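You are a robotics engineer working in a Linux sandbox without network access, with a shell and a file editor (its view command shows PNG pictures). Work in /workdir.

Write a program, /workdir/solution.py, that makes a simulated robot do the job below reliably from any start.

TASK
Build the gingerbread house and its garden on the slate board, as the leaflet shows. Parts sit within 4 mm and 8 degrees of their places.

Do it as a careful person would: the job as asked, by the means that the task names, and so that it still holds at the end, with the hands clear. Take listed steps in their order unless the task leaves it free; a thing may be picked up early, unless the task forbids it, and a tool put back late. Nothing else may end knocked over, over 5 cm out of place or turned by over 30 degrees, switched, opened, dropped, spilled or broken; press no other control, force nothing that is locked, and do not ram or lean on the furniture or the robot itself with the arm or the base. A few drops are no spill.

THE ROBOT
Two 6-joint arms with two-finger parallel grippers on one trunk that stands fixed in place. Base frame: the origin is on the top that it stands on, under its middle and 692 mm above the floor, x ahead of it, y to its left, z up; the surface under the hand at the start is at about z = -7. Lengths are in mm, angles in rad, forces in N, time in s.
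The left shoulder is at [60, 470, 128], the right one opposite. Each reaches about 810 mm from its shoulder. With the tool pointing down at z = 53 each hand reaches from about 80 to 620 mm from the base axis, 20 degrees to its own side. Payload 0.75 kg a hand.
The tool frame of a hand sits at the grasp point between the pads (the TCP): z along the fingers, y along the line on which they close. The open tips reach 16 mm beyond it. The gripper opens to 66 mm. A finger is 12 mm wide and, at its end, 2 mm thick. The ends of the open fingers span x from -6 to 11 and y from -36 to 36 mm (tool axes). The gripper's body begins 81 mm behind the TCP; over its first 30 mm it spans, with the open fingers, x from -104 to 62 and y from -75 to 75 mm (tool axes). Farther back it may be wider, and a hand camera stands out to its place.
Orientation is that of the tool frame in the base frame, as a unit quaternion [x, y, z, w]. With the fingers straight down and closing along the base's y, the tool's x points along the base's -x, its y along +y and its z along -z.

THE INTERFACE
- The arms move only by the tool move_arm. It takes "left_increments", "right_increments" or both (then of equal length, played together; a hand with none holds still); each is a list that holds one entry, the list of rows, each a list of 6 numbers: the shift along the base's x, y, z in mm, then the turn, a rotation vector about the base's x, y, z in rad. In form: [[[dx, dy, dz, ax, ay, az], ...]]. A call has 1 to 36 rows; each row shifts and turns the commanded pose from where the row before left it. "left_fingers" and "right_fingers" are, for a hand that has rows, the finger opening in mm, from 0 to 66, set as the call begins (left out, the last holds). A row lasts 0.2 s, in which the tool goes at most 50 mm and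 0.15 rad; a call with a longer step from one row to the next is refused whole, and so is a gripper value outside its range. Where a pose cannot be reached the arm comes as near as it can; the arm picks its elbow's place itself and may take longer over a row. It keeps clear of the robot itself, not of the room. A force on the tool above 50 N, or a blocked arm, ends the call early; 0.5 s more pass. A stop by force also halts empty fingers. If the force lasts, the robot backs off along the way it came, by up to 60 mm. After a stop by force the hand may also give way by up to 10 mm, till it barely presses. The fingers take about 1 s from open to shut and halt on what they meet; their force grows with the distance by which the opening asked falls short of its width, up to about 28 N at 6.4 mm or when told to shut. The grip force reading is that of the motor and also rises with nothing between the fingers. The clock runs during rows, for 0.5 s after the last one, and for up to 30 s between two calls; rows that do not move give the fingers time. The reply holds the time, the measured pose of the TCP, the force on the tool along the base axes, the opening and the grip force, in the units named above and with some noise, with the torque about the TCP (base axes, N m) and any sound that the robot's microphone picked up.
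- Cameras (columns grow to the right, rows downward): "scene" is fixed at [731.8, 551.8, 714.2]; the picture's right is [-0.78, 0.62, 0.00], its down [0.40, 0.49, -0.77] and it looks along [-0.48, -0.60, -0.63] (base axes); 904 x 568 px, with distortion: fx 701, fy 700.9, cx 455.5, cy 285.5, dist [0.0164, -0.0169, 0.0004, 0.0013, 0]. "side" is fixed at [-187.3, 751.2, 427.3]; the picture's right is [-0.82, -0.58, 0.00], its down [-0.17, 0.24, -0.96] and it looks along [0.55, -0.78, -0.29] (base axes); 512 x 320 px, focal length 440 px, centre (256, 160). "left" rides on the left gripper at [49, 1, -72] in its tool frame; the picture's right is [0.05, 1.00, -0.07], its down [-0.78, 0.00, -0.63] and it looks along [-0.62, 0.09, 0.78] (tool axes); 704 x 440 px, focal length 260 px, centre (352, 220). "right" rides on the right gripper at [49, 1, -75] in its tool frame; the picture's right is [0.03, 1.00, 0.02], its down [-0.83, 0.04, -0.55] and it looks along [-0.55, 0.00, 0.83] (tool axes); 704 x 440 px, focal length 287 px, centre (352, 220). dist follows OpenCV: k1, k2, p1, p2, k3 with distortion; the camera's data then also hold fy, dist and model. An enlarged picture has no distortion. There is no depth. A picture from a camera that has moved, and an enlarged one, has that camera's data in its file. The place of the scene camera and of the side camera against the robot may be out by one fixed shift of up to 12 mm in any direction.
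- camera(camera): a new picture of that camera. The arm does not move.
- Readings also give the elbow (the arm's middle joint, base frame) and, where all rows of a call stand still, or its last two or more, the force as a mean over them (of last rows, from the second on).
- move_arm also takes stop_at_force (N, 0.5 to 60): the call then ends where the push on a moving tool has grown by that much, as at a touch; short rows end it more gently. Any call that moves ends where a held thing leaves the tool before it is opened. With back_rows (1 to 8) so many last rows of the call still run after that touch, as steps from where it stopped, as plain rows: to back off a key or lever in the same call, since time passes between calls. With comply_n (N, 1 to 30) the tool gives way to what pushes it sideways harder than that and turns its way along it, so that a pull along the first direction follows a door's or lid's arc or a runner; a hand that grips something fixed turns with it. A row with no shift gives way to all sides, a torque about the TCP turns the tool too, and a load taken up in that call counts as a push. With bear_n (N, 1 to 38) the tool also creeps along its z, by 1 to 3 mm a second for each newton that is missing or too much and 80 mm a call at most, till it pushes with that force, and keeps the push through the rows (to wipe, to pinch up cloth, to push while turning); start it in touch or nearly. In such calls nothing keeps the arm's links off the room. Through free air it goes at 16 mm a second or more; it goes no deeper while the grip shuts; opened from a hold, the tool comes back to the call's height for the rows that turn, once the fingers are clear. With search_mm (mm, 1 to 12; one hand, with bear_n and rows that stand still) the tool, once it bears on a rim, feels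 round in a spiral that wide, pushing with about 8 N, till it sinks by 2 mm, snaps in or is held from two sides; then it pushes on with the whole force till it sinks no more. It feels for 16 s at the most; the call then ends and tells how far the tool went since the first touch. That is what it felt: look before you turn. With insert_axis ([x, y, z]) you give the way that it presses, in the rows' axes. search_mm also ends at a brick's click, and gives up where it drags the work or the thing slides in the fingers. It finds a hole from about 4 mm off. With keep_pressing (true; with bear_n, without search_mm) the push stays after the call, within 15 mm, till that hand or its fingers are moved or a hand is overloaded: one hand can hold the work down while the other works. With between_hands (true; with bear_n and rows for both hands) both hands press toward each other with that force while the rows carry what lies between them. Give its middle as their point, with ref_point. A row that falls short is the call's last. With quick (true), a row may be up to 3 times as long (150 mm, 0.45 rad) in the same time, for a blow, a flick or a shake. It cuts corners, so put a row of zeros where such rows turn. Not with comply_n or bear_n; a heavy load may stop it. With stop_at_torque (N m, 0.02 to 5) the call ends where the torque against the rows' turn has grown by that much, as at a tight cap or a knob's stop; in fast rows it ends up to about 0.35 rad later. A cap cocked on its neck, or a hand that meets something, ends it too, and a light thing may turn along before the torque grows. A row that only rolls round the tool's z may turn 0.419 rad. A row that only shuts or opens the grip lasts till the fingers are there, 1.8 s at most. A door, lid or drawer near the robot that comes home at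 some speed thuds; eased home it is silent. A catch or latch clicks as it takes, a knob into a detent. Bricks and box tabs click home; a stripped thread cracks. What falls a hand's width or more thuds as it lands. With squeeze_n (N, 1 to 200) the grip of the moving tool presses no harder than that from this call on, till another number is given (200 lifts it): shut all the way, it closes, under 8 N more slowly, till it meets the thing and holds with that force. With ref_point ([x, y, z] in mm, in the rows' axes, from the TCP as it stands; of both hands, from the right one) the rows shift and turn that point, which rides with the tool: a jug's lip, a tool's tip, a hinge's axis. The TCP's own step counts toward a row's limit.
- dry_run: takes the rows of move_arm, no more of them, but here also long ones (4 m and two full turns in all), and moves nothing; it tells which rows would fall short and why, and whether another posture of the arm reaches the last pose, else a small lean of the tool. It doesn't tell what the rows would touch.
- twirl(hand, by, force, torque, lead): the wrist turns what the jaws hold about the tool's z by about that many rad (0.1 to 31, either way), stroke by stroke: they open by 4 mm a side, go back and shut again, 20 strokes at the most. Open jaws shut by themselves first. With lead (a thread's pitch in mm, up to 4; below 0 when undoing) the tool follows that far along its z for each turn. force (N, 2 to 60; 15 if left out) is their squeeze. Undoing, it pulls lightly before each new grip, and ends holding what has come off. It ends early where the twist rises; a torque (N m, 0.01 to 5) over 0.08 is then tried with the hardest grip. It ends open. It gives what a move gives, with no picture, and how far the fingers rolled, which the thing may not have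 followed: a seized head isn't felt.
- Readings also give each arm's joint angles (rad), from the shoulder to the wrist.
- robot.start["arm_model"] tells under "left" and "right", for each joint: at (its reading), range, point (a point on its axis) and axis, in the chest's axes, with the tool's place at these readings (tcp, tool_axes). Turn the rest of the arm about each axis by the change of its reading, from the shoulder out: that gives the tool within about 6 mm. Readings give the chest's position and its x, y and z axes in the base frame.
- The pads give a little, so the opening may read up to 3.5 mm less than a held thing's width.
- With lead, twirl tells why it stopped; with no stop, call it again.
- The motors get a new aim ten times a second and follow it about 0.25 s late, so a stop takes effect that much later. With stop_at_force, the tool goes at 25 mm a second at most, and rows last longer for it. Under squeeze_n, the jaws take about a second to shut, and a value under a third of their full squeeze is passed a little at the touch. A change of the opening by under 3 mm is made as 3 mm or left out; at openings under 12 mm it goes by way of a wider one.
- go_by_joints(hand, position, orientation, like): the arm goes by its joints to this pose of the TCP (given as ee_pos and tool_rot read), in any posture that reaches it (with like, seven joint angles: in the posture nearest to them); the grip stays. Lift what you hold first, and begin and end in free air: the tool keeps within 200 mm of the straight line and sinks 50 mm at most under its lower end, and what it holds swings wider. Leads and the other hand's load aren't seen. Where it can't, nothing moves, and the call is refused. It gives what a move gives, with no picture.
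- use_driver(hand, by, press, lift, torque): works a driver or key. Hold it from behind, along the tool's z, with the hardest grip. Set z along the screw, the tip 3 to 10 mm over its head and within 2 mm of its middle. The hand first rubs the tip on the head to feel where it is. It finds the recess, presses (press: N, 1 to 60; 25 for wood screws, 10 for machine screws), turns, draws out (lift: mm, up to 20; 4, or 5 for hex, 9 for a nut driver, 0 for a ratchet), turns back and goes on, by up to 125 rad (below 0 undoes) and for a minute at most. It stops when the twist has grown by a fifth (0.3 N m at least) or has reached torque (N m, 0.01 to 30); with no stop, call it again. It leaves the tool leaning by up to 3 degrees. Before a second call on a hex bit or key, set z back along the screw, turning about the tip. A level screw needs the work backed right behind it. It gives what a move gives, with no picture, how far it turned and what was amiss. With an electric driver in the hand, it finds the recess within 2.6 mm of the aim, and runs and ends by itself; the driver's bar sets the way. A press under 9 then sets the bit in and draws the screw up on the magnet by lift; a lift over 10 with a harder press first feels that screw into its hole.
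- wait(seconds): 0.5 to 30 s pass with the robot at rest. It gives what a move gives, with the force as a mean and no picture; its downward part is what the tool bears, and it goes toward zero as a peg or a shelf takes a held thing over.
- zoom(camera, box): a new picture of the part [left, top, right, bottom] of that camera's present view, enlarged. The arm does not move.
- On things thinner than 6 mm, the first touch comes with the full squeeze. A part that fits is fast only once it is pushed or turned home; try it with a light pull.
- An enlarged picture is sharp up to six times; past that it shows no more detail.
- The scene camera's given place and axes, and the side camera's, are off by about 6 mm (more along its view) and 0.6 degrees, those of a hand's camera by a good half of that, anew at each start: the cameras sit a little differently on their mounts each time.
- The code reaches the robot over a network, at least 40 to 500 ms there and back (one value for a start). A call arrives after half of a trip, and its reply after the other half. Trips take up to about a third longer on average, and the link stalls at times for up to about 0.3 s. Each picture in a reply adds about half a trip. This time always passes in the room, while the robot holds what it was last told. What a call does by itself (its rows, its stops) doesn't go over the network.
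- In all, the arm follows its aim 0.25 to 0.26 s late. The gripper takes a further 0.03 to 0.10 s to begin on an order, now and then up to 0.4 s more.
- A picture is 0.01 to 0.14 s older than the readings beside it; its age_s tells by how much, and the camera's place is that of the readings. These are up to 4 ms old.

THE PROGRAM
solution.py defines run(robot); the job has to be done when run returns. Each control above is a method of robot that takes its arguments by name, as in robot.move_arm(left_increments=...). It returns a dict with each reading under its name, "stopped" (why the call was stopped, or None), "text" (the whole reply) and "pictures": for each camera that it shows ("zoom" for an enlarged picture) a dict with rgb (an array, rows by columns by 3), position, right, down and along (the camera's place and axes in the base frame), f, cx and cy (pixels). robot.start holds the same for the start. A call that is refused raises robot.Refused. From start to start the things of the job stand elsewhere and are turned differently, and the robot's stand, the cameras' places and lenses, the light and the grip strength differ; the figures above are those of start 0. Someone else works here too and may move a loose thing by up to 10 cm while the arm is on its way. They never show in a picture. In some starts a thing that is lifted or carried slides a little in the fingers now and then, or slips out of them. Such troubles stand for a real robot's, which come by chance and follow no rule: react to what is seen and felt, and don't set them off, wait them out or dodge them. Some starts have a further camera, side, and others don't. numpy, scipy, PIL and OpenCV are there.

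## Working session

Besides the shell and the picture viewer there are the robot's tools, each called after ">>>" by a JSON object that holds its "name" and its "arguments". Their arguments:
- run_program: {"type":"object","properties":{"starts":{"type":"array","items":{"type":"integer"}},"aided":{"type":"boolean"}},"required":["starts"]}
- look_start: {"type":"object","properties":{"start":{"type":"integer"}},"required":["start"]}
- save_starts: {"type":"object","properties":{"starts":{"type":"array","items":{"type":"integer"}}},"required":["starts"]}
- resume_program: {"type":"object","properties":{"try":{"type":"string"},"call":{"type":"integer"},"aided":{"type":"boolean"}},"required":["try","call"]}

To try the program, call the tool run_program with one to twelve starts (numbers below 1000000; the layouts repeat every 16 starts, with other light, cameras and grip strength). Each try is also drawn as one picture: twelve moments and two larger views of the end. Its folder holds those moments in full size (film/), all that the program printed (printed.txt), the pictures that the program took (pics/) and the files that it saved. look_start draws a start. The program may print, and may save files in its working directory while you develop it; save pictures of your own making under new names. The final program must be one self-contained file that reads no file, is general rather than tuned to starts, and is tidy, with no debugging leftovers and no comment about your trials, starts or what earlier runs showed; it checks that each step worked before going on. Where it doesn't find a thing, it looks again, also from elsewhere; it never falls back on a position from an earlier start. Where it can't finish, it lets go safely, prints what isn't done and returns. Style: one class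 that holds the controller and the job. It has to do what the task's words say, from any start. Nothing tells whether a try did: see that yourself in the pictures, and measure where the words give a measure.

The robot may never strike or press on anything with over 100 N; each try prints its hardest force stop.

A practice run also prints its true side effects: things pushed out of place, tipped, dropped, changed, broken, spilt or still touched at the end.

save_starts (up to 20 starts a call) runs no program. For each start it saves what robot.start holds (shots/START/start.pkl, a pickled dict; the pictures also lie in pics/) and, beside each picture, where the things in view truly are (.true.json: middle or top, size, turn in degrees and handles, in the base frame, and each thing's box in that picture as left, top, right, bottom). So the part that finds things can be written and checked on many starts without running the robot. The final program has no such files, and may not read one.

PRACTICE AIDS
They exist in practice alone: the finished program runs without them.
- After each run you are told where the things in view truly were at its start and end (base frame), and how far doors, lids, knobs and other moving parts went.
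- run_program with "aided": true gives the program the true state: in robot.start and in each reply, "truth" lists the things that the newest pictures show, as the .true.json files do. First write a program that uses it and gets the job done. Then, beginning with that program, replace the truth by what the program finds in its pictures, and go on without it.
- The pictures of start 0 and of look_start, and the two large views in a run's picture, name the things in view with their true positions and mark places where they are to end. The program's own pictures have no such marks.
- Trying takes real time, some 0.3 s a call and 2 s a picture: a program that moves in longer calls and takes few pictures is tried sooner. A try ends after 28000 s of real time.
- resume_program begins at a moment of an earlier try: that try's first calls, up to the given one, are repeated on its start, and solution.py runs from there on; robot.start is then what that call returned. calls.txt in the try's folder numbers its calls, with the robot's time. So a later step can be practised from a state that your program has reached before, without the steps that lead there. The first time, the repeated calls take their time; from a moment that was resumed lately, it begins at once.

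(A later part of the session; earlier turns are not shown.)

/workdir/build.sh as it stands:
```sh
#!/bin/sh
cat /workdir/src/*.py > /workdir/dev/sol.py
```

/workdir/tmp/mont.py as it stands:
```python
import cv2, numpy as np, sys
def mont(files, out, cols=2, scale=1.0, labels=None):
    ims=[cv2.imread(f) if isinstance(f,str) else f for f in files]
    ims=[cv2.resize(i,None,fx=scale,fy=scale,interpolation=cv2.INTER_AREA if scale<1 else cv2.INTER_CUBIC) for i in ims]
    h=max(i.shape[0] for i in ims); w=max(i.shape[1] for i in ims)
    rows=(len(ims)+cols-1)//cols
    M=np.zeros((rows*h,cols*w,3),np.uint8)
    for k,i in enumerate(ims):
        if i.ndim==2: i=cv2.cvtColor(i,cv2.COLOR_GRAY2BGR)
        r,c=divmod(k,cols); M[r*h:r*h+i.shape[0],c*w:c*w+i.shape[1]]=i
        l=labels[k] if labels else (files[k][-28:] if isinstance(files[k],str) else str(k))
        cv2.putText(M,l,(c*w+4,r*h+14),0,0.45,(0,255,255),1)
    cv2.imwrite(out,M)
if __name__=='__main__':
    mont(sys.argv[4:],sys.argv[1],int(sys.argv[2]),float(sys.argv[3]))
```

>>> {"name": "run_program", "arguments": {"starts": [216,220,221,222,223,224,225,226,227,232], "aided": true}}

```text
start 216: the program ran to its end; ended at 801 s after 701 calls; force stops 0; side effects: none; picture: runs/052_start216/film.png
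truly, at the start (base frame, mm): slate board middle [431.0, 82.0, 1.0], turned -94.0 degrees; gingerbread side wall middle [370.0, 395.0, 47.0], turned -112.0 degrees; gingerbread side wall middle [329.0, 411.0, 47.0], turned -112.0 degrees; gingerbread gable middle [411.0, 379.0, 75.0], turned 68.0 degrees; gingerbread gable middle [452.0, 363.0, 75.0], turned 68.0 degrees; gingerbread lower tree half middle [453.0, -176.0, 49.0], turned -89.0 degrees; gingerbread lower tree half middle [412.0, -177.0, 49.0], turned 91.0 degrees; gingerbread upper tree half middle [371.0, -178.0, 49.0], turned -89.0 degrees; gingerbread upper tree half middle [494.0, -175.0, 49.0], turned 92.0 degrees; gingerbread fence middle [249.0, -181.0, 27.0], turned 91.0 degrees; gingerbread fence middle [290.0, -180.0, 27.0], turned 91.0 degrees; gingerbread toadstool middle [330.0, -179.0, 30.0], turned 91.0 degrees; gingerbread roof panel middle [288.0, 428.0, 51.0], turned -112.0 degrees; gingerbread roof panel middle [247.0, 444.0, 51.0], turned -112.0 degrees; candy stick middle [153.0, -81.0, -2.0], turned 71.0 degrees; narrow biscuit rack middle [371.0, -178.0, 6.0], turned -89.0 degrees
truly, at the end (base frame, mm): slate board middle [431.0, 83.0, 1.0], turned -94.0 degrees; gingerbread side wall middle [469.0, 31.0, 43.0], turned 176.0 degrees; gingerbread side wall middle [475.0, 129.0, 43.0], turned -4.0 degrees; gingerbread gable middle [419.0, 84.0, 71.0], turned -94.0 degrees; gingerbread gable middle [525.0, 76.0, 71.0], turned 86.0 degrees; gingerbread lower tree half middle [371.0, -26.0, 45.0], turned -94.0 degrees; gingerbread lower tree half middle [386.0, 198.0, 45.0], turned -94.0 degrees; gingerbread upper tree half middle [371.0, -26.0, 45.0], turned 176.0 degrees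; gingerbread upper tree half middle [387.0, 198.0, 45.0], turned 176.0 degrees; gingerbread fence middle [326.0, 159.0, 22.0], turned 86.0 degrees; gingerbread fence middle [317.0, 21.0, 22.0], turned -94.0 degrees; gingerbread toadstool middle [372.0, 129.0, 26.0], turned 86.0 degrees; gingerbread roof panel middle [470.0, 45.0, 110.0], turned -4.0 degrees; gingerbread roof panel middle [474.0, 115.0, 110.0], turned 176.0 degrees; candy stick middle [469.0, 80.0, 147.0], turned 176.0 degrees; stick rest middle [341.0, -349.0, 3.0], turned -82.0 degrees
701 All parts are in their places.
real 826 cpu 95 open 0

start 220: the program ran to its end; ended at 1009 s after 729 calls; force stops 0; side effects: none; picture: runs/052_start220/film.png
truly, at the start (base frame, mm): slate board middle [204.0, 60.0, 1.0], turned 178.0 degrees; gingerbread side wall middle [373.0, 277.0, 43.0], turned 106.0 degrees; gingerbread side wall middle [412.0, 288.0, 43.0], turned 106.0 degrees; gingerbread gable middle [528.0, 321.0, 69.0], turned 106.0 degrees; gingerbread gable middle [566.0, 331.0, 69.0], turned 106.0 degrees; gingerbread lower tree half middle [219.0, -159.0, 45.0], turned 97.0 degrees; gingerbread lower tree half middle [256.0, -155.0, 45.0], turned 97.0 degrees; gingerbread upper tree half middle [293.0, -150.0, 45.0], turned 97.0 degrees; gingerbread upper tree half middle [330.0, -146.0, 45.0], turned 97.0 degrees; gingerbread fence middle [108.0, -173.0, 24.0], turned 97.0 degrees; gingerbread fence middle [145.0, -168.0, 24.0], turned 97.0 degrees; gingerbread toadstool middle [182.0, -164.0, 28.0], turned 97.0 degrees; gingerbread roof panel middle [450.0, 299.0, 47.0], turned 106.0 degrees; gingerbread roof panel middle [489.0, 310.0, 47.0], turned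 106.0 degrees; candy stick middle [201.0, -305.0, -2.0], turned 14.0 degrees; narrow biscuit rack middle [219.0, -159.0, 6.0], turned -83.0 degrees
truly, at the end (base frame, mm): slate board middle [204.0, 60.0, 1.0], turned 178.0 degrees; gingerbread side wall middle [158.0, 24.0, 39.0], turned 88.0 degrees; gingerbread side wall middle [248.0, 21.0, 39.0], turned 88.0 degrees; gingerbread gable middle [205.0, 72.0, 65.0], turned 178.0 degrees; gingerbread gable middle [202.0, -26.0, 65.0], turned 178.0 degrees; gingerbread lower tree half middle [309.0, 105.0, 41.0], turned 178.0 degrees; gingerbread lower tree half middle [103.0, 112.0, 41.0], turned -3.0 degrees; gingerbread upper tree half middle [308.0, 105.0, 41.0], turned 88.0 degrees; gingerbread upper tree half middle [104.0, 113.0, 41.0], turned 88.0 degrees; gingerbread fence middle [144.0, 163.0, 21.0], turned -2.0 degrees; gingerbread fence middle [272.0, 158.0, 21.0], turned 178.0 degrees; gingerbread toadstool middle [246.0, 116.0, 24.0], turned 178.0 degrees; gingerbread roof panel middle [235.0, 21.0, 100.0], turned 88.0 degrees; gingerbread roof panel middle [172.0, 23.0, 100.0], turned 88.0 degrees; candy stick middle [204.0, 22.0, 135.0], turned 88.0 degrees; stick rest middle [160.0, -270.0, 6.0], turned -69.0 degrees
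729 All parts are in their places.
real 945 cpu 103 open 0

start 221: the program ran to its end; ended at 903 s after 815 calls; force stops 0; side effects: none; picture: runs/052_start221/film.png
truly, at the start (base frame, mm): slate board middle [221.0, 67.0, 1.0], turned -173.0 degrees; gingerbread side wall middle [281.0, 387.0, 46.0], turned 79.0 degrees; gingerbread side wall middle [366.0, 371.0, 46.0], turned -101.0 degrees; gingerbread gable middle [451.0, 355.0, 74.0], turned 79.0 degrees; gingerbread gable middle [494.0, 347.0, 74.0], turned 79.0 degrees; gingerbread lower tree half middle [556.0, -201.0, 48.0], turned -79.0 degrees; gingerbread lower tree half middle [516.0, -209.0, 48.0], turned 101.0 degrees; gingerbread upper tree half middle [476.0, -217.0, 48.0], turned 101.0 degrees; gingerbread upper tree half middle [437.0, -224.0, 48.0], turned -79.0 degrees; gingerbread fence middle [318.0, -247.0, 26.0], turned 101.0 degrees; gingerbread fence middle [358.0, -239.0, 26.0], turned 101.0 degrees; gingerbread toadstool middle [397.0, -232.0, 29.0], turned 101.0 degrees; gingerbread roof panel middle [323.0, 379.0, 50.0], turned -101.0 degrees; gingerbread roof panel middle [408.0, 363.0, 50.0], turned 79.0 degrees; candy stick middle [218.0, -89.0, 3.0], turned -138.0 degrees; narrow biscuit rack middle [437.0, -224.0, 6.0], turned -79.0 degrees
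truly, at the end (base frame, mm): slate board middle [221.0, 67.0, 1.0], turned -173.0 degrees; gingerbread side wall middle [178.0, 21.0, 42.0], turned 97.0 degrees; gingerbread side wall middle [274.0, 34.0, 42.0], turned -83.0 degrees; gingerbread gable middle [220.0, 79.0, 70.0], turned -173.0 degrees; gingerbread gable middle [233.0, -24.0, 70.0], turned -173.0 degrees; gingerbread lower tree half middle [325.0, 134.0, 44.0], turned -173.0 degrees; gingerbread lower tree half middle [105.0, 105.0, 44.0], turned 7.0 degrees; gingerbread upper tree half middle [325.0, 134.0, 44.0], turned 96.0 degrees; gingerbread upper tree half middle [104.0, 106.0, 44.0], turned -82.0 degrees; gingerbread fence middle [139.0, 166.0, 22.0], turned -172.0 degrees; gingerbread fence middle [276.0, 183.0, 22.0], turned 7.0 degrees; gingerbread toadstool middle [255.0, 135.0, 25.0], turned -172.0 degrees; gingerbread roof panel middle [193.0, 23.0, 108.0], turned 97.0 degrees; gingerbread roof panel middle [261.0, 33.0, 108.0], turned -83.0 degrees; candy stick middle [227.0, 28.0, 145.0], turned -83.0 degrees; stick rest middle [327.0, -382.0, 3.0], turned -126.0 degrees
129 no clear way for the left arm
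815 All parts are in their places.
real 980 cpu 169 open 0

start 222: the program ran to its end; ended at 910 s after 748 calls; force stops 0; side effects: none; picture: runs/052_start222/film.png
truly, at the start (base frame, mm): slate board middle [249.0, 94.0, 2.0], turned -111.0 degrees; gingerbread side wall middle [243.0, 419.0, 47.0], turned 97.0 degrees; gingerbread side wall middle [286.0, 424.0, 47.0], turned 97.0 degrees; gingerbread gable middle [416.0, 441.0, 75.0], turned 97.0 degrees; gingerbread gable middle [373.0, 436.0, 75.0], turned -83.0 degrees; gingerbread lower tree half middle [376.0, -192.0, 49.0], turned 102.0 degrees; gingerbread lower tree half middle [297.0, -209.0, 49.0], turned -78.0 degrees; gingerbread upper tree half middle [336.0, -201.0, 49.0], turned -78.0 degrees; gingerbread upper tree half middle [416.0, -184.0, 49.0], turned 102.0 degrees; gingerbread fence middle [177.0, -235.0, 27.0], turned 102.0 degrees; gingerbread fence middle [217.0, -227.0, 27.0], turned 102.0 degrees; gingerbread toadstool middle [257.0, -218.0, 30.0], turned 102.0 degrees; gingerbread roof panel middle [330.0, 430.0, 51.0], turned -83.0 degrees; gingerbread roof panel middle [460.0, 447.0, 51.0], turned -83.0 degrees; candy stick middle [319.0, -379.0, -2.0], turned 6.0 degrees; narrow biscuit rack middle [297.0, -209.0, 7.0], turned -78.0 degrees
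truly, at the end (base frame, mm): slate board middle [249.0, 94.0, 2.0], turned -111.0 degrees; gingerbread side wall middle [269.0, 34.0, 43.0], turned -21.0 degrees; gingerbread side wall middle [304.0, 125.0, 43.0], turned -21.0 degrees; gingerbread gable middle [336.0, 60.0, 71.0], turned -111.0 degrees; gingerbread gable middle [238.0, 98.0, 71.0], turned 69.0 degrees; gingerbread lower tree half middle [160.0, 9.0, 45.0], turned 69.0 degrees; gingerbread lower tree half middle [240.0, 217.0, 45.0], turned -111.0 degrees; gingerbread upper tree half middle [160.0, 9.0, 45.0], turned -21.0 degrees; gingerbread upper tree half middle [240.0, 217.0, 45.0], turned 159.0 degrees; gingerbread fence middle [172.0, 198.0, 23.0], turned 69.0 degrees; gingerbread fence middle [123.0, 69.0, 23.0], turned 69.0 degrees; gingerbread toadstool middle [206.0, 157.0, 26.0], turned 69.0 degrees; gingerbread roof panel middle [275.0, 47.0, 110.0], turned -21.0 degrees; gingerbread roof panel middle [299.0, 112.0, 110.0], turned -21.0 degrees; candy stick middle [288.0, 79.0, 147.0], turned -21.0 degrees; stick rest middle [364.0, -321.0, 4.0], turned -89.0 degrees
748 All parts are in their places.
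real 911 cpu 126 open 0

start 223: the program ran to its end; ended at 896 s after 731 calls; force stops 0; side effects: none; picture: runs/052_start223/film.png
truly, at the start (base frame, mm): slate board middle [318.0, 66.0, 0.0], turned -6.0 degrees; gingerbread side wall middle [403.0, 369.0, 46.0], turned 106.0 degrees; gingerbread side wall middle [445.0, 381.0, 46.0], turned 106.0 degrees; gingerbread gable middle [488.0, 393.0, 74.0], turned 106.0 degrees; gingerbread gable middle [530.0, 405.0, 74.0], turned 106.0 degrees; gingerbread lower tree half middle [379.0, -215.0, 48.0], turned -84.0 degrees; gingerbread lower tree half middle [339.0, -220.0, 48.0], turned -84.0 degrees; gingerbread upper tree half middle [298.0, -224.0, 48.0], turned -84.0 degrees; gingerbread upper tree half middle [257.0, -229.0, 48.0], turned -84.0 degrees; gingerbread fence middle [135.0, -243.0, 25.0], turned 96.0 degrees; gingerbread fence middle [176.0, -238.0, 25.0], turned 96.0 degrees; gingerbread toadstool middle [217.0, -233.0, 29.0], turned 97.0 degrees; gingerbread roof panel middle [318.0, 345.0, 50.0], turned 106.0 degrees; gingerbread roof panel middle [361.0, 357.0, 50.0], turned 106.0 degrees; candy stick middle [250.0, -454.0, -3.0], turned 31.0 degrees; wide biscuit rack middle [424.0, 375.0, 5.0], turned -74.0 degrees
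truly, at the end (base frame, mm): slate board middle [319.0, 66.0, 0.0], turned -6.0 degrees; gingerbread side wall middle [371.0, 102.0, 42.0], turned -96.0 degrees; gingerbread side wall middle [274.0, 112.0, 42.0], turned 84.0 degrees; gingerbread gable middle [328.0, 159.0, 70.0], turned 174.0 degrees; gingerbread gable middle [317.0, 53.0, 70.0], turned 174.0 degrees; gingerbread lower tree half middle [202.0, 25.0, 44.0], turned 174.0 degrees; gingerbread lower tree half middle [425.0, 2.0, 44.0], turned -6.0 degrees; gingerbread upper tree half middle [426.0, 3.0, 44.0], turned -96.0 degrees; gingerbread upper tree half middle [202.0, 25.0, 44.0], turned -96.0 degrees; gingerbread fence middle [376.0, -51.0, 21.0], turned 174.0 degrees; gingerbread fence middle [239.0, -36.0, 21.0], turned 174.0 degrees; gingerbread toadstool middle [270.0, 8.0, 25.0], turned 174.0 degrees; gingerbread roof panel middle [288.0, 110.0, 109.0], turned 84.0 degrees; gingerbread roof panel middle [358.0, 105.0, 109.0], turned 84.0 degrees; candy stick middle [323.0, 109.0, 146.0], turned -96.0 degrees; stick rest middle [224.0, -368.0, 5.0], turned 92.0 degrees
731 All parts are in their places.
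real 887 cpu 93 open 0

start 224: the program ran to its end; ended at 1013 s after 698 calls; force stops 0; side effects: none; picture: runs/052_start224/film.png
truly, at the start (base frame, mm): slate board middle [302.0, -55.0, 2.0], turned -90.0 degrees; gingerbread side wall middle [154.0, 290.0, 45.0], turned 91.0 degrees; gingerbread side wall middle [278.0, 291.0, 45.0], turned -89.0 degrees; gingerbread gable middle [237.0, 291.0, 71.0], turned 91.0 degrees; gingerbread gable middle [361.0, 292.0, 71.0], turned 91.0 degrees; gingerbread lower tree half middle [415.0, -312.0, 47.0], turned 96.0 degrees; gingerbread lower tree half middle [454.0, -309.0, 47.0], turned -84.0 degrees; gingerbread upper tree half middle [339.0, -320.0, 47.0], turned 96.0 degrees; gingerbread upper tree half middle [377.0, -316.0, 47.0], turned -84.0 degrees; gingerbread fence middle [223.0, -331.0, 26.0], turned 96.0 degrees; gingerbread fence middle [262.0, -327.0, 26.0], turned 96.0 degrees; gingerbread toadstool middle [300.0, -324.0, 29.0], turned 96.0 degrees; gingerbread roof panel middle [195.0, 290.0, 49.0], turned 91.0 degrees; gingerbread roof panel middle [319.0, 292.0, 49.0], turned -89.0 degrees; candy stick middle [177.0, -188.0, 8.0], turned -159.0 degrees; coconut milk tin middle [478.0, 174.0, 43.0], turned -137.0 degrees
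truly, at the end (base frame, mm): slate board middle [302.0, -55.0, 2.0], turned -90.0 degrees; gingerbread side wall middle [341.0, -9.0, 41.0], turned -1.0 degrees; gingerbread side wall middle [340.0, -101.0, 41.0], turned 0.0 degrees; gingerbread gable middle [390.0, -56.0, 68.0], turned 90.0 degrees; gingerbread gable middle [290.0, -55.0, 68.0], turned 89.0 degrees; gingerbread lower tree half middle [253.0, 52.0, 43.0], turned 90.0 degrees; gingerbread lower tree half middle [251.0, -160.0, 43.0], turned 90.0 degrees; gingerbread upper tree half middle [253.0, 52.0, 43.0], turned 180.0 degrees; gingerbread upper tree half middle [251.0, -161.0, 43.0], turned 180.0 degrees; gingerbread fence middle [199.0, 12.0, 22.0], turned -90.0 degrees; gingerbread fence middle [198.0, -120.0, 22.0], turned 90.0 degrees; gingerbread toadstool middle [243.0, -13.0, 25.0], turned 89.0 degrees; gingerbread roof panel middle [339.0, -22.0, 104.0], turned -1.0 degrees; gingerbread roof panel middle [338.0, -88.0, 104.0], turned -1.0 degrees; candy stick middle [341.0, -55.0, 139.0], turned 179.0 degrees; wide biscuit rack middle [257.0, 291.0, 6.0], turned -89.0 degrees
698 All parts are in their places.
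real 977 cpu 113 open 0

start 225: the program ran to its end; ended at 1118 s after 781 calls; force stops 0; side effects: none; picture: runs/052_start225/film.png
truly, at the start (base frame, mm): slate board middle [323.0, 74.0, 3.0], turned -96.0 degrees; gingerbread side wall middle [269.0, 426.0, 49.0], turned 109.0 degrees; gingerbread side wall middle [312.0, 440.0, 49.0], turned 109.0 degrees; gingerbread gable middle [439.0, 483.0, 78.0], turned 109.0 degrees; gingerbread gable middle [482.0, 497.0, 78.0], turned 109.0 degrees; gingerbread lower tree half middle [304.0, -214.0, 51.0], turned 94.0 degrees; gingerbread lower tree half middle [387.0, -208.0, 51.0], turned -86.0 degrees; gingerbread upper tree half middle [346.0, -211.0, 51.0], turned -86.0 degrees; gingerbread upper tree half middle [429.0, -205.0, 51.0], turned 94.0 degrees; gingerbread fence middle [179.0, -223.0, 28.0], turned 94.0 degrees; gingerbread fence middle [221.0, -220.0, 28.0], turned 94.0 degrees; gingerbread toadstool middle [262.0, -217.0, 32.0], turned 94.0 degrees; gingerbread roof panel middle [354.0, 454.0, 53.0], turned 109.0 degrees; gingerbread roof panel middle [397.0, 468.0, 53.0], turned 109.0 degrees; candy stick middle [358.0, -346.0, -1.0], turned 20.0 degrees; narrow biscuit rack middle [304.0, -214.0, 7.0], turned -86.0 degrees
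truly, at the end (base frame, mm): slate board middle [323.0, 74.0, 3.0], turned -96.0 degrees; gingerbread side wall middle [369.0, 120.0, 45.0], turned -6.0 degrees; gingerbread side wall middle [359.0, 20.0, 45.0], turned -6.0 degrees; gingerbread gable middle [309.0, 75.0, 74.0], turned 84.0 degrees; gingerbread gable middle [418.0, 65.0, 74.0], turned -96.0 degrees; gingerbread lower tree half middle [257.0, -34.0, 47.0], turned 84.0 degrees; gingerbread lower tree half middle [280.0, 194.0, 47.0], turned -95.0 degrees; gingerbread upper tree half middle [280.0, 193.0, 47.0], turned -5.0 degrees; gingerbread upper tree half middle [257.0, -35.0, 47.0], turned -6.0 degrees; gingerbread fence middle [218.0, 157.0, 24.0], turned 84.0 degrees; gingerbread fence middle [204.0, 16.0, 24.0], turned 84.0 degrees; gingerbread toadstool middle [262.0, 125.0, 28.0], turned 83.0 degrees; gingerbread roof panel middle [362.0, 35.0, 113.0], turned 175.0 degrees; gingerbread roof panel middle [368.0, 106.0, 113.0], turned 175.0 degrees; candy stick middle [419.0, 65.0, 151.0], turned -5.0 degrees; stick rest middle [340.0, -295.0, 5.0], turned -84.0 degrees
708 the candy stick has been moved
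718 the candy stick is not where it was
781 All parts are in their places.
real 1004 cpu 103 open 0

start 226: the program ran to its end; ended at 759 s after 746 calls; force stops 0; side effects: none; picture: runs/052_start226/film.png
truly, at the start (base frame, mm): slate board middle [335.0, -97.0, 2.0], turned 159.0 degrees; gingerbread side wall middle [262.0, -391.0, 46.0], turned 92.0 degrees; gingerbread side wall middle [304.0, -389.0, 46.0], turned 91.0 degrees; gingerbread gable middle [346.0, -388.0, 73.0], turned 92.0 degrees; gingerbread gable middle [430.0, -385.0, 73.0], turned 92.0 degrees; gingerbread lower tree half middle [423.0, 180.0, 48.0], turned 103.0 degrees; gingerbread lower tree half middle [538.0, 205.0, 48.0], turned -77.0 degrees; gingerbread upper tree half middle [461.0, 188.0, 48.0], turned 103.0 degrees; gingerbread upper tree half middle [500.0, 197.0, 48.0], turned -77.0 degrees; gingerbread fence middle [308.0, 154.0, 26.0], turned 103.0 degrees; gingerbread fence middle [346.0, 163.0, 26.0], turned 103.0 degrees; gingerbread toadstool middle [385.0, 171.0, 30.0], turned 103.0 degrees; gingerbread roof panel middle [473.0, -384.0, 50.0], turned 92.0 degrees; gingerbread roof panel middle [388.0, -386.0, 50.0], turned 92.0 degrees; candy stick middle [64.0, -285.0, -1.0], turned 176.0 degrees; narrow biscuit rack middle [423.0, 180.0, 7.0], turned -77.0 degrees
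truly, at the end (base frame, mm): slate board middle [335.0, -97.0, 2.0], turned 159.0 degrees; gingerbread side wall middle [365.0, -150.0, 42.0], turned -111.0 degrees; gingerbread side wall middle [277.0, -116.0, 42.0], turned 69.0 degrees; gingerbread gable middle [340.0, -86.0, 69.0], turned 159.0 degrees; gingerbread gable middle [302.0, -180.0, 69.0], turned -21.0 degrees; gingerbread lower tree half middle [253.0, -10.0, 44.0], turned 159.0 degrees; gingerbread lower tree half middle [454.0, -88.0, 44.0], turned -21.0 degrees; gingerbread upper tree half middle [253.0, -10.0, 44.0], turned 69.0 degrees; gingerbread upper tree half middle [454.0, -89.0, 44.0], turned -111.0 degrees; gingerbread fence middle [436.0, -22.0, 22.0], turned -21.0 degrees; gingerbread fence middle [312.0, 26.0, 22.0], turned 158.0 degrees; gingerbread toadstool middle [396.0, -55.0, 26.0], turned 159.0 degrees; gingerbread roof panel middle [352.0, -146.0, 106.0], turned 68.0 degrees; gingerbread roof panel middle [289.0, -122.0, 106.0], turned -112.0 degrees; candy stick middle [321.0, -132.0, 142.0], turned -112.0 degrees; wide biscuit rack middle [366.0, -387.0, 7.0], turned -88.0 degrees
746 All parts are in their places.
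real 804 cpu 99 open 0

start 227: the program ran to its end; ended at 906 s after 717 calls; force stops 0; side effects: none; picture: runs/052_start227/film.png
truly, at the start (base frame, mm): slate board middle [232.0, -8.0, 9.0], turned 91.0 degrees; gingerbread side wall middle [158.0, 234.0, 53.0], turned 117.0 degrees; gingerbread side wall middle [196.0, 253.0, 53.0], turned 117.0 degrees; gingerbread gable middle [308.0, 311.0, 80.0], turned 117.0 degrees; gingerbread gable middle [346.0, 330.0, 80.0], turned 117.0 degrees; gingerbread lower tree half middle [333.0, -259.0, 55.0], turned 96.0 degrees; gingerbread lower tree half middle [450.0, -246.0, 55.0], turned 96.0 degrees; gingerbread upper tree half middle [411.0, -250.0, 55.0], turned 96.0 degrees; gingerbread upper tree half middle [372.0, -255.0, 55.0], turned 96.0 degrees; gingerbread fence middle [216.0, -272.0, 33.0], turned 96.0 degrees; gingerbread fence middle [255.0, -268.0, 33.0], turned 96.0 degrees; gingerbread toadstool middle [294.0, -263.0, 36.0], turned 96.0 degrees; gingerbread roof panel middle [233.0, 272.0, 57.0], turned 117.0 degrees; gingerbread roof panel middle [271.0, 292.0, 57.0], turned 117.0 degrees; candy stick middle [278.0, -420.0, 6.0], turned 8.0 degrees; gherkins jar middle [482.0, 69.0, 66.0], turned -136.0 degrees
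truly, at the end (base frame, mm): slate board middle [232.0, -8.0, 9.0], turned 91.0 degrees; gingerbread side wall middle [193.0, 38.0, 49.0], turned 1.0 degrees; gingerbread side wall middle [195.0, -56.0, 49.0], turned 1.0 degrees; gingerbread gable middle [244.0, -8.0, 76.0], turned 91.0 degrees; gingerbread gable middle [142.0, -10.0, 76.0], turned 91.0 degrees; gingerbread lower tree half middle [286.0, -115.0, 51.0], turned 92.0 degrees; gingerbread lower tree half middle [281.0, 101.0, 51.0], turned 91.0 degrees; gingerbread upper tree half middle [280.0, 101.0, 51.0], turned 1.0 degrees; gingerbread upper tree half middle [286.0, -115.0, 51.0], turned 2.0 degrees; gingerbread fence middle [340.0, -72.0, 29.0], turned -88.0 degrees; gingerbread fence middle [336.0, 62.0, 29.0], turned -89.0 degrees; gingerbread toadstool middle [294.0, -47.0, 33.0], turned 91.0 degrees; gingerbread roof panel middle [194.0, -43.0, 113.0], turned -179.0 degrees; gingerbread roof panel middle [192.0, 25.0, 113.0], turned 1.0 degrees; candy stick middle [194.0, -9.0, 149.0], turned -179.0 degrees; stick rest middle [296.0, -346.0, 13.0], turned -81.0 degrees
717 All parts are in their places.
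real 882 cpu 97 open 0

start 232: the program ran to its end; ended at 1017 s after 785 calls; force stops 0; side effects: none; picture: runs/052_start232/film.png
truly, at the start (base frame, mm): slate board middle [431.0, 82.0, 1.0], turned -94.0 degrees; gingerbread side wall middle [370.0, 395.0, 47.0], turned -112.0 degrees; gingerbread side wall middle [329.0, 411.0, 47.0], turned -112.0 degrees; gingerbread gable middle [411.0, 379.0, 75.0], turned 68.0 degrees; gingerbread gable middle [452.0, 363.0, 75.0], turned 68.0 degrees; gingerbread lower tree half middle [453.0, -176.0, 49.0], turned -89.0 degrees; gingerbread lower tree half middle [412.0, -177.0, 49.0], turned 91.0 degrees; gingerbread upper tree half middle [371.0, -178.0, 49.0], turned -89.0 degrees; gingerbread upper tree half middle [494.0, -175.0, 49.0], turned 92.0 degrees; gingerbread fence middle [249.0, -181.0, 27.0], turned 91.0 degrees; gingerbread fence middle [290.0, -180.0, 27.0], turned 91.0 degrees; gingerbread toadstool middle [330.0, -179.0, 30.0], turned 91.0 degrees; gingerbread roof panel middle [288.0, 428.0, 51.0], turned -112.0 degrees; gingerbread roof panel middle [247.0, 444.0, 51.0], turned -112.0 degrees; candy stick middle [153.0, -81.0, -2.0], turned 71.0 degrees; narrow biscuit rack middle [371.0, -178.0, 6.0], turned -89.0 degrees
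truly, at the end (base frame, mm): slate board middle [432.0, 82.0, 1.0], turned -94.0 degrees; gingerbread side wall middle [470.0, 31.0, 43.0], turned 176.0 degrees; gingerbread side wall middle [475.0, 129.0, 43.0], turned -4.0 degrees; gingerbread gable middle [419.0, 83.0, 71.0], turned -94.0 degrees; gingerbread gable middle [525.0, 76.0, 71.0], turned 87.0 degrees; gingerbread lower tree half middle [386.0, 198.0, 45.0], turned -94.0 degrees; gingerbread lower tree half middle [372.0, -27.0, 45.0], turned 86.0 degrees; gingerbread upper tree half middle [372.0, -27.0, 45.0], turned 176.0 degrees; gingerbread upper tree half middle [386.0, 199.0, 45.0], turned 176.0 degrees; gingerbread fence middle [326.0, 158.0, 22.0], turned 86.0 degrees; gingerbread fence middle [317.0, 20.0, 22.0], turned 86.0 degrees; gingerbread toadstool middle [371.0, 129.0, 26.0], turned 87.0 degrees; gingerbread roof panel middle [469.0, 45.0, 110.0], turned -4.0 degrees; gingerbread roof panel middle [476.0, 114.0, 110.0], turned 176.0 degrees; candy stick middle [471.0, 80.0, 147.0], turned 176.0 degrees; stick rest middle [341.0, -349.0, 3.0], turned -82.0 degrees
785 All parts are in their places.
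real 980 cpu 105 open 0
```

```bash
cd /workdir; ./build.sh; cp dev/sol.py solution.py; grep -v -E "^ *[0-9]+ +[0-9]+ +[0-9]+ +(settle|lower|grasp|set_down|withdraw|back_off) " runs/052_start225/log.txt | awk '$1>=700' | cut -c1-190; sed -n '/def find_candy/,/^    def find_leaflet/p' src/60_find.py
```

```text
 700   962   93   set_fingers left 1 gap 66.0
 701   962   93     fuse le53 | ca*:110/0.41/2.2 ga:52/0.81/0.0
 702   966   94   travel left 12 gap 66.0 q [-1.43  0.47  1.    0.69  1.48 -0.9 ]
 703   966   94     fuse le29 | ca*:115/0.30/0.0
 704   971   94   travel left 19 gap 66.0 q [-0.6   0.65  0.82 -0.87  1.65  2.07]
 705   971   94     fuse le52 | ca*:119/0.50/0.1 ga:4/1.00/0.0
 706   974   94   set_fingers left 1 gap 24.5
 707   981   94   travel left 33 gap 24.5 q [-0.99  0.35  1.25 -0.27  1.07 -2.57]
 708   981   94     fuse le44 | ca*:116/0.41/0.6 ga:10/1.00/0.0
 708   981   94 TOLD Trouble: the candy stick has been moved
 709   983   95   set_fingers right 1 gap 11.6
 709   983   95 PLAN candy stick -> candy 5.5 room 0 r50,9/0 l0,9/-60 end 6 0
 710   986   95   make_way left 7 gap 24.5 q [-0.89  0.06  1.45  0.04  1.58 -2.51]
 711   988   95   travel right 6 gap 11.6 q [0.96 0.22 1.55 0.72 1.09 1.72]
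 712   992   95   travel left 12 gap 24.5 q [-0.56  0.04  1.84 -1.25  1.46 -2.13]
 713   994   95   set_fingers left 1 gap 66.0
 714   994   96     fuse le31 | ca*:110/0.32/0.0
 715   997   96   travel left 8 gap 66.0 q [-0.53 -0.14  2.2  -1.52  1.34 -1.19]
 716   997   96     fuse le35 | ca*:119/0.36/0.0
 717  1003   96   travel left 23 gap 66.0 q [-1.87  0.08  1.68  1.09  1.52 -2.38]
 718  1003   96     fuse le34 | ca*:122/0.35/0.0
 718  1003   96 TOLD Trouble: the candy stick is not where it was
 719  1005   96   set_fingers right 1 gap 11.6
 720  1009   96   travel left 15 gap 66.0 q [-0.63 -0.35  1.65  0.05  1.88 -0.62]
 721  1012   96   travel right 12 gap 11.6 q [ 0.61 -0.35  1.64  0.03  1.85  0.57]
 721  1012   97 PLAN candy stick -> candy 5.7 room 0 r50,9/0 l-15,9/-60f end 6 0
 722  1017   97   travel right 14 gap 11.6 q [0.77 0.16 1.66 0.36 0.98 2.22]
 723  1021   97   travel left 13 gap 66.0 q [-1.26  0.06  1.81  0.87  0.56 -2.15]
 724  1021   97     fuse le64 | ca*:117/0.43/1.8 ga:26/1.00/0.0
 725  1023   97   set_fingers left 1 gap 24.5
 726  1027   97   travel left 15 gap 24.5 q [-0.89  0.41  1.14 -0.36  1.2  -2.28]
 727  1027   97     fuse le50 | ca*:116/0.46/0.5
 732  1034   98     pressure_after l [-0.8 -3.5 -4.5] left [ 0.4  0.2  0.6 -0.  -0.2 -0. ] P 0.3
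 733  1035   98     pressure_after l [ 0.4 -1.5 -1.8] left [-1.   0.5 -3.   0.5  0.3 -0.3] P -0.9
 734  1037   98   set_fingers left 1 gap 11.6
 735  1038   98   set_fingers left 1 gap 11.6
 736  1040   98   set_fingers right 1 gap 20.6
 740  1054   98   travel left 41 gap 11.6 q [-1.28  0.22  1.75  1.21  1.09  1.39]
 741  1057   98   travel right 12 gap 20.6 q [0.59 0.36 1.56 1.39 1.03 2.65]
 742  1059   98   set_fingers right 1 gap 66.0
 746  1059   99     fuse sc97 ri85 le82 si82 | ca*:295/0.71/1.7 ga:29/0.90/0.2 ga:44/0.84/0.2 ro:324/0.91/0.2 ro:323/0.98/0.2
 753  1065   99     fuse sc94 ri84 le82 si84 | ca*:292/0.71/0.6 ga:19/0.84/0.1 ga:59/0.83/0.1 ro:294/0.92/0.0 ro:288/0.98/0.1
 754  1069   99     pressure_after l [-0.6  0.6 -5.2] left [ 0.5  0.4  1.6 -0.3 -0.2 -0.1] P 0.3
 755  1070   99     pressure_after l [ 0.5  0.4 -0.4] left [ 0.6  0.7  1.9 -0.2 -0.1  0.2] P -6.2
 756  1071   99     pressure_after l [0.6 0.7 0.9] left [ 0.1  1.1 -0.1  0.1  0.2  0.2] P -7.9
 760  1071   99     fuse sc96 ri84 le83 si83 | ca*:293/0.75/0.9 ga:19/0.79/0.0 ga:68/0.87/0.0 ro:239/0.94/0.0 ro:223/0.99/0.0
 761  1075  100   set_fingers left 1 gap 20.6
 767  1078  100     fuse sc91 ri77 le77 si83 | ga:51/0.88/0.2 ga:89/0.88/0.2 ro:233/0.94/0.1 ro:208/0.97/0.1 ca:420/0.67/0.6
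 767  1078  100 DONE candy stick [ 0.3 -0.   0.5 -0.   0.2  0.4] misfit 0.15
 768  1084  101   travel left 13 gap 20.6 q [-1.14 -0.27  2.11  0.41  0.82  0.78]
 769  1086  101   set_fingers left 1 gap 65.6
 773  1086  101     fuse sc91 ri78 le85 si89 | bo:489/0.96/0.1 to:144/0.79/0.1 fe:511/0.86/0.3 fe:389/0.85/0.7 lo:193/0.89/0.2 lo:77/0.91/1.0 up:285/0.94/0.6 up:108/0.84/0.4 si:66/0.82/1.2 s
 775  1103  102   travel right 56 gap 66.0 q [ 1.59  0.12  2.33 -2.17  0.9  -1.38]
 779  1103  103     fuse sc91 ri81 le85 si90 | bo:619/0.97/0.0 to:210/0.82/0.0 fe:474/0.87/0.1 fe:543/0.78/0.1 lo:248/0.83/0.0 lo:64/0.91/0.0 up:305/0.94/0.1 up:187/0.89/0.2 si:110/0.75/0.8 
 780  1110  103   travel left 17 gap 65.6 q [-0.64 -0.35  1.66  0.05  1.88 -0.62]
 781  1117  103   travel right 33 gap 66.0 q [ 0.61 -0.35  1.65  0.02  1.86  0.56]
 781  1117  103 TOLD All parts are in their places.
    def find_candy(self, pictures):
        """Finds the candy stick as a strip of red and white stripes."""
        candy, section = self.candy, oblong(np.array([62, 5]) * self.scale)
        images = [stripiness(picture) for picture in pictures]
        results = []
        for lift in (0, 8, 18, 28):
            layer = self.level_map(pictures, images, 4, lift + CANDY_RADIUS), section
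            for fit, pose in self.likely_poses([layer], 4, 88, np.arange(36) * np.pi / 36, 1):
                propped = self.gap_around(candy, pose) < 0
                if propped or not lift:
                    results.append((fit, shift(lift * Z) @ pose, PROPPED if propped else LYING))
        if not results:
            return False
        _, pose, play = max(results, key=lambda result: result[0])
        pivot = candy.shape.middle * self.scale
        self.put(candy, pose, play, pivot=pivot)
        views = self.best_views(pictures, candy, 6)
        motion, score = self.search([candy], views, pose @ shift(pivot), play[1])
        self.put(candy, motion @ pose, play, pivot=pivot)
        self.fuse_each(views, [candy])
        return score > 0.3

    def gap_around(self, part, pose):
        """How far the part at this pose would keep from the other known things."""
        centres = carry(pose, part.shape.rim[:, :3] * self.scale)
        return min((self.distances(thing, centres) - part.shape.rim[:, 3]).min()
                   for thing in self.things if thing is not part)

    def known_mask(self, picture):
        """The pixels that known things take up."""
        mask = np.zeros(picture.size[::-1], np.uint8)
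        for thing in self.things:
            pixels, depth = project(picture, carry(self.model(thing), thing.shape.edges[:, 0]))
            if (depth > 30).any():
                cv2.fillConvexPoly(mask, cv2.convexHull(pixels[depth > 30].astype(np.int32)), 1)
        return cv2.dilate(mask, np.ones((9, 9))) > 0

    def evolve(self, rate, tries, spread):
        """The row that rates best, and its rating, after the best of these rows have been varied ever less."""
        for share in np.geomspace(1, 0.15, 14):
            scores = np.concatenate([rate(some) for some in np.array_split(tries, len(tries) // 4000 + 1)])
            best = tries[np.argsort(-scores)[:int(100 * share ** 2) + 8]]
            tries = np.r_[best, np.repeat(best, 25, 0) + self.random.normal(size=(25 * len(best), 6)) * spread * share]
        return best[0], scores.max()

    def stray_ginger(self, picture):
        """Two images, three times coarser than the picture: how surely it shows gingerbread where no known part
        does (below 0: how surely it doesn't), and the depth of the known things."""
        pixels, rays = pixel_rays(picture, 3)
        behind, stuff = self.first_hits(picture.pose[:3, 3], carry(picture.pose, rays))
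        warmth = tones(balanced(picture) * 200 - 8)[..., 0]
        warmth = pick(cv2.morphologyEx(warmth, cv2.MORPH_CLOSE, np.ones((7, 7))), pixels).ravel()
        clear = pick(self.unhidden(picture), pixels / 8).ravel()
        wooden = np.percentile(np.r_[warmth[clear & (stuff == WOOD)], np.ones(30)], 20)
        trust = np.select([stuff == GINGER, (stuff == TABLE) & np.isfinite(behind), stuff == WOOD], [0, 0, 0.5], 1)
        stray = np.clip(1.5 * (warmth - wooden - 1), -1, 1) * clear * trust
        return stray.reshape(pixels.shape[:2]), (1 + behind / length(rays)).reshape(pixels.shape[:2])

    def stray_spot(self, pictures, near):
        """One of the spots at which the pictures show stray gingerbread; the nearer, the likelier."""
        images = [cv2.resize(self.stray_ginger(picture)[0] + 1, None, fx=3, fy=3) for picture in pictures]
        spots = map_points(8, self.table).reshape(-1, 3)
        odds = self.level_map(pictures, images, 8, 20).ravel() ** 6 * np.exp(-length(spots - near) / 100)
        return self.random.choice(spots, p=odds / odds.sum())

    def resting_poses(self, part, pictures, x, y):
        """For each way to tumble, the pose about x and y in which a lost biscuit accounts for the most stray
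        gingerbread."""
        shape, middle, images = part.shape, part.shape.middle * self.scale, list(map(self.stray_ginger, pictures))
        spots = np.mgrid[-1:1:9j, 0:1, -1:1:9j].reshape(3, -1).T * 0.47 * (shape.high - shape.low) + shape.middle
        spots = spots[shape_distance(shape, spots) < 0] * self.scale

        def poses_of(tries):
            poses = turn(2, tries[:, 3]) @ turn(0, tries[:, 4]) @ turn(1, tries[:, 5]) @ shift(-middle)
            lowest = carry(poses, shape.rim[:, :3] * self.scale)[..., 2].min(1) - THICK / 2
            return shift(np.c_[tries[:, :2], self.table + np.abs(tries[:, 2]) - lowest]) @ poses

        def rate(tries):
            poses, scores = poses_of(tries), 0
            for picture, (stray, known) in zip(pictures, images):
                pixels, depth = project(picture, carry(poses, spots))
                seen = in_frame(picture, pixels, depth) & (depth < pick(known, pixels / 3))
                facing = np.abs(dot(unit(carry(poses, middle) - picture.pose[:3, 3]), poses[:, :3, 1]))
                scores = scores + (seen * pick(stray, pixels / 3)).mean(1) * (facing + 0.1)
            return scores

        heading = np.arctan2(part.trace[1, 0], part.trace[0, 0])
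        for tilt, spin in np.radians(TUMBLES):
            tries = self.random.laplace((x, y, 0, heading, tilt, spin), (40, 40, 0, abs(tilt) / 2 + spin, 0, spin / 8),
                                        (6000, 6))
            tries[:, 2] = self.random.choice((0, SLAB, RACK_TOP), len(tries)) * self.scale
            yield poses_of(self.evolve(rate, tries, (8, 8, 4, 0.2, 0.02, 0.05))[0][None])[0]

    def find_fallen(self, part, pictures, x, y):
        """Finds a lost biscuit about x and y, however it has come to stand, lean or lie."""
        middle, results = part.shape.middle * self.scale, []
        others = [other for other in self.parts if self.knows(other)]
        for pose in list(self.resting_poses(part, pictures, x, y)):
            for _ in range(3):
                self.put(part, pose, FALLEN, pivot=middle)
                motion, score = self.search([part], pictures, pose @ shift(middle), FALLEN[1])
                pose = motion @ pose
            if all(np.median(self.distances(other, self.outline_points(part))) > 3 for other in others):
                shown = sum(len(track.cues) for picture in pictures for track in self.outlines(picture, [part]))
                results.append(((score - 0.25) * shown, pose))
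        if not results:
            return False
        _, pose = max(results, key=lambda result: result[0])
        if part.kind == "roof panel" and pose[2, 2] < 0:  # it looks the same either way up
            pose = pose @ shift(middle) @ turn(1, np.pi) @ shift(-middle)
        self.put(part, pose, FALLEN, pivot=middle)
        heap = [part] + [other for other in others if self.distances(other, self.outline_points(part)).min() < 8]
        self.fit(pictures, heap, heap)
        return part.shown > 120 and part.matched > 0.6

    def find_leaflet(self, pictures):
```

```bash
cd /workdir; ls runs/052_start225/v07*.jpg | tr '\n' ' '; cat dev/replay.py
```

```text
runs/052_start225/v0701l.jpg runs/052_start225/v0703l.jpg runs/052_start225/v0705l.jpg runs/052_start225/v0708l.jpg runs/052_start225/v0714l.jpg runs/052_start225/v0716l.jpg runs/052_start225/v0718l.jpg runs/052_start225/v0724l.jpg runs/052_start225/v0727l.jpg runs/052_start225/v0743s.jpg runs/052_start225/v0744r.jpg runs/052_start225/v0745l.jpg runs/052_start225/v0746s.jpg runs/052_start225/v0750s.jpg runs/052_start225/v0751r.jpg runs/052_start225/v0752l.jpg runs/052_start225/v0753s.jpg runs/052_start225/v0757s.jpg runs/052_start225/v0758r.jpg runs/052_start225/v0759l.jpg runs/052_start225/v0760s.jpg runs/052_start225/v0764s.jpg runs/052_start225/v0765r.jpg runs/052_start225/v0766l.jpg runs/052_start225/v0767s.jpg runs/052_start225/v0770s.jpg runs/052_start225/v0771r.jpg runs/052_start225/v0772l.jpg runs/052_start225/v0773s.jpg runs/052_start225/v0776s.jpg runs/052_start225/v0777r.jpg runs/052_start225/v0778l.jpg runs/052_start225/v0779s.jpg """offline replay of the estimator on a logged aided run: python3 dev/replay.py 020 ..."""
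import sys; sys.path[:0]=['/workdir/dev','/workdir/tmp']
from dbg import *
def replay(run,first=0,last=9999,hook=None,fix=None):
    f=[x for x in sorted(glob.glob(f'/workdir/runs/{run}/st_*plan.gz')) if int(x.split('st_')[-1][:4])>=first][0]
    n0=int(f.split('st_')[-1][:4]); b=fresh(load(f)); Zf=zoomfiles(run); out=[]; off=np.zeros(3)
    for e in events(run):
        if e['n']<=n0: continue
        if e['n']>last or e['name'].startswith('find'): break
        for a,(a.q,a.gap) in zip(b.arms,e['arms']): pass
        args=[dec(b,x) for x in e['args']]; kw={k:dec(b,x) for k,x in e['kw'].items()}
        if e['name']!='look': getattr(b,e['name'])(*args,**kw); continue
        b.snap=lambda name,*a: b.develop(b.cameras[name],u.load(Zf[e['shots'][name]])) if name in e['shots'] else None
        if fix: args=fix(b,e,args)
        seats=[(t,t.seat,b.middle(t)) for t in b.things]; P=b.look(*args,**kw)
        seen=[t for t in b.things if t.shown>20]; E=np.array([err(b,t,e['truth'])[:3] for t in seen]).reshape(-1,3)
        ref=np.array([x for t,x in zip(seen,E) if not t.arm and length(x)<15]).reshape(-1,3)
        if len(ref)>2: off=np.median(ref,0)
        r=dict(n=e['n'],jumps=[(t.kind[:3]+'*'*bool(t.arm),length(b.middle(t)-m),length(err(b,t,e['truth'])[:3]-off)) for t,s,m in seats if t.seat is not s],
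               errs=[(t.kind[:3]+'*'*bool(t.arm),x-off,t.shown,t.matched,len(P)) for t,x in zip(seen,E)])
        out.append(r)
        if hook: hook(b,e,P,r)
    return b,out
def job(run):
    b,out=replay(run,last=int(os.environ.get('LAST',780)))
    s=run+' jumps '+' '.join('%d%s:%.0f>%.0f'%(r['n'],*j) for r in out for j in r['jumps'])
    s+='\n   errs '+' '.join('%d%s:%.0f(%.2f)'%(r['n'],k,length(x),m) for r in out for k,x,sh,m,_ in r['errs'] if length(x)>3.2 and k[:3] not in('wid','nar','boa'))[:400]
    H=np.array([length(x) for r in out for k,x,*_ in r['errs'] if k[-1]=='*']); s+='\n   held rms %.2f max %.1f'%(np.sqrt(np.nanmean(H**2)),np.nanmax(H))
    print(s,flush=True); pickle.dump(out,open(f'/workdir/tmp/rep_{run}.pkl','wb'))
if __name__=='__main__':
    import multiprocessing as mp
    mp.Pool(2).map(job,runs(sys.argv[1:]),1)
```

```bash
cd /workdir; grep -v -E "^ *[0-9]+ +[0-9]+ +[0-9]+ +(settle|lower|grasp|set_down|withdraw|back_off) " runs/052_start225/log.txt | awk '$1>=674 && $1<702' | cut -c1-190; R=runs/052_start225; python3 tmp/mont.py tmp/m.png 3 0.6 $(ls $R/v06[89]*.jpg | tail -2) $R/v0701l.jpg $R/v0705l.jpg $R/v0724l.jpg $R/v0743s.jpg $R/v0744r.jpg $R/v0765r.jpg $R/v0776s.jpg
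```

```text
 674   919   91   set_fingers left 1 gap 13.4
 680   922   91     fuse sc99 ri75 le98 si88 | lo:10/0.80/0.4 up:18/0.94/0.4 si:11/0.18/0.4 ga:53/0.91/0.4 ga:62/0.97/0.4 ro:334/0.79/0.4 ro:307/1.00/0.9
 680   922   91 DONE roof panel [-0.1  0.6 -0.2  0.  -0.3  0.2] misfit 0.16
 680   922   92 PLAN candy stick -> candy 6.5 room 0 r50,10/0 l0,10/-60f end 6 0
 681   930   93   travel right 11 gap 65.6 q [ 0.05  0.65  1.34  0.32  1.92 -1.24]
 682   930   93     fuse ri82 | na:241/0.77/1.2 ca:144/0.92/0.3
 683   932   93   set_fingers right 1 gap 24.1
 684   935   93   travel right 11 gap 24.1 q [ 0.37  0.22  1.88  0.02  1.03 -0.  ]
 685   935   93 JUMP candy stick  [ -1.5 -18.   -0.    0.    0.    0.3]
 685   935   93     fuse ri94 | na:6/1.00/0.2 ca:50/0.96/18.0
 690   942   93     pressure_after r [ 0.5 -0.1 -2.9] left [-0.4  0.2  1.4  0.   0.3 -0.1] P 0.1
 691   943   93     pressure_after r [-0.4  0.2 -0.6] left [-0.4 -0.4  0.9 -0.1  0.1  0.1] P -1.4
 692   944   93     pressure_after r [-0.4 -0.4 -1.1] left [-0.  -0.2  0.1 -0.1  0.3 -0.1] P -0.8
 693   946   93   set_fingers right 1 gap 11.6
 694   947   93   set_fingers right 1 gap 11.6
 697   954   93   make_way left 12 gap 13.4 q [-1.24  0.51  0.64  0.04  1.47 -1.8 ]
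 698   958   93   travel right 15 gap 11.6 q [0.75 0.17 1.64 0.43 1.11 2.04]
 699   960   93   travel left 6 gap 13.4 q [-1.39  0.57  0.74  0.54  1.6  -2.11]
 700   962   93   set_fingers left 1 gap 66.0
 701   962   93     fuse le53 | ca*:110/0.41/2.2 ga:52/0.81/0.0
```

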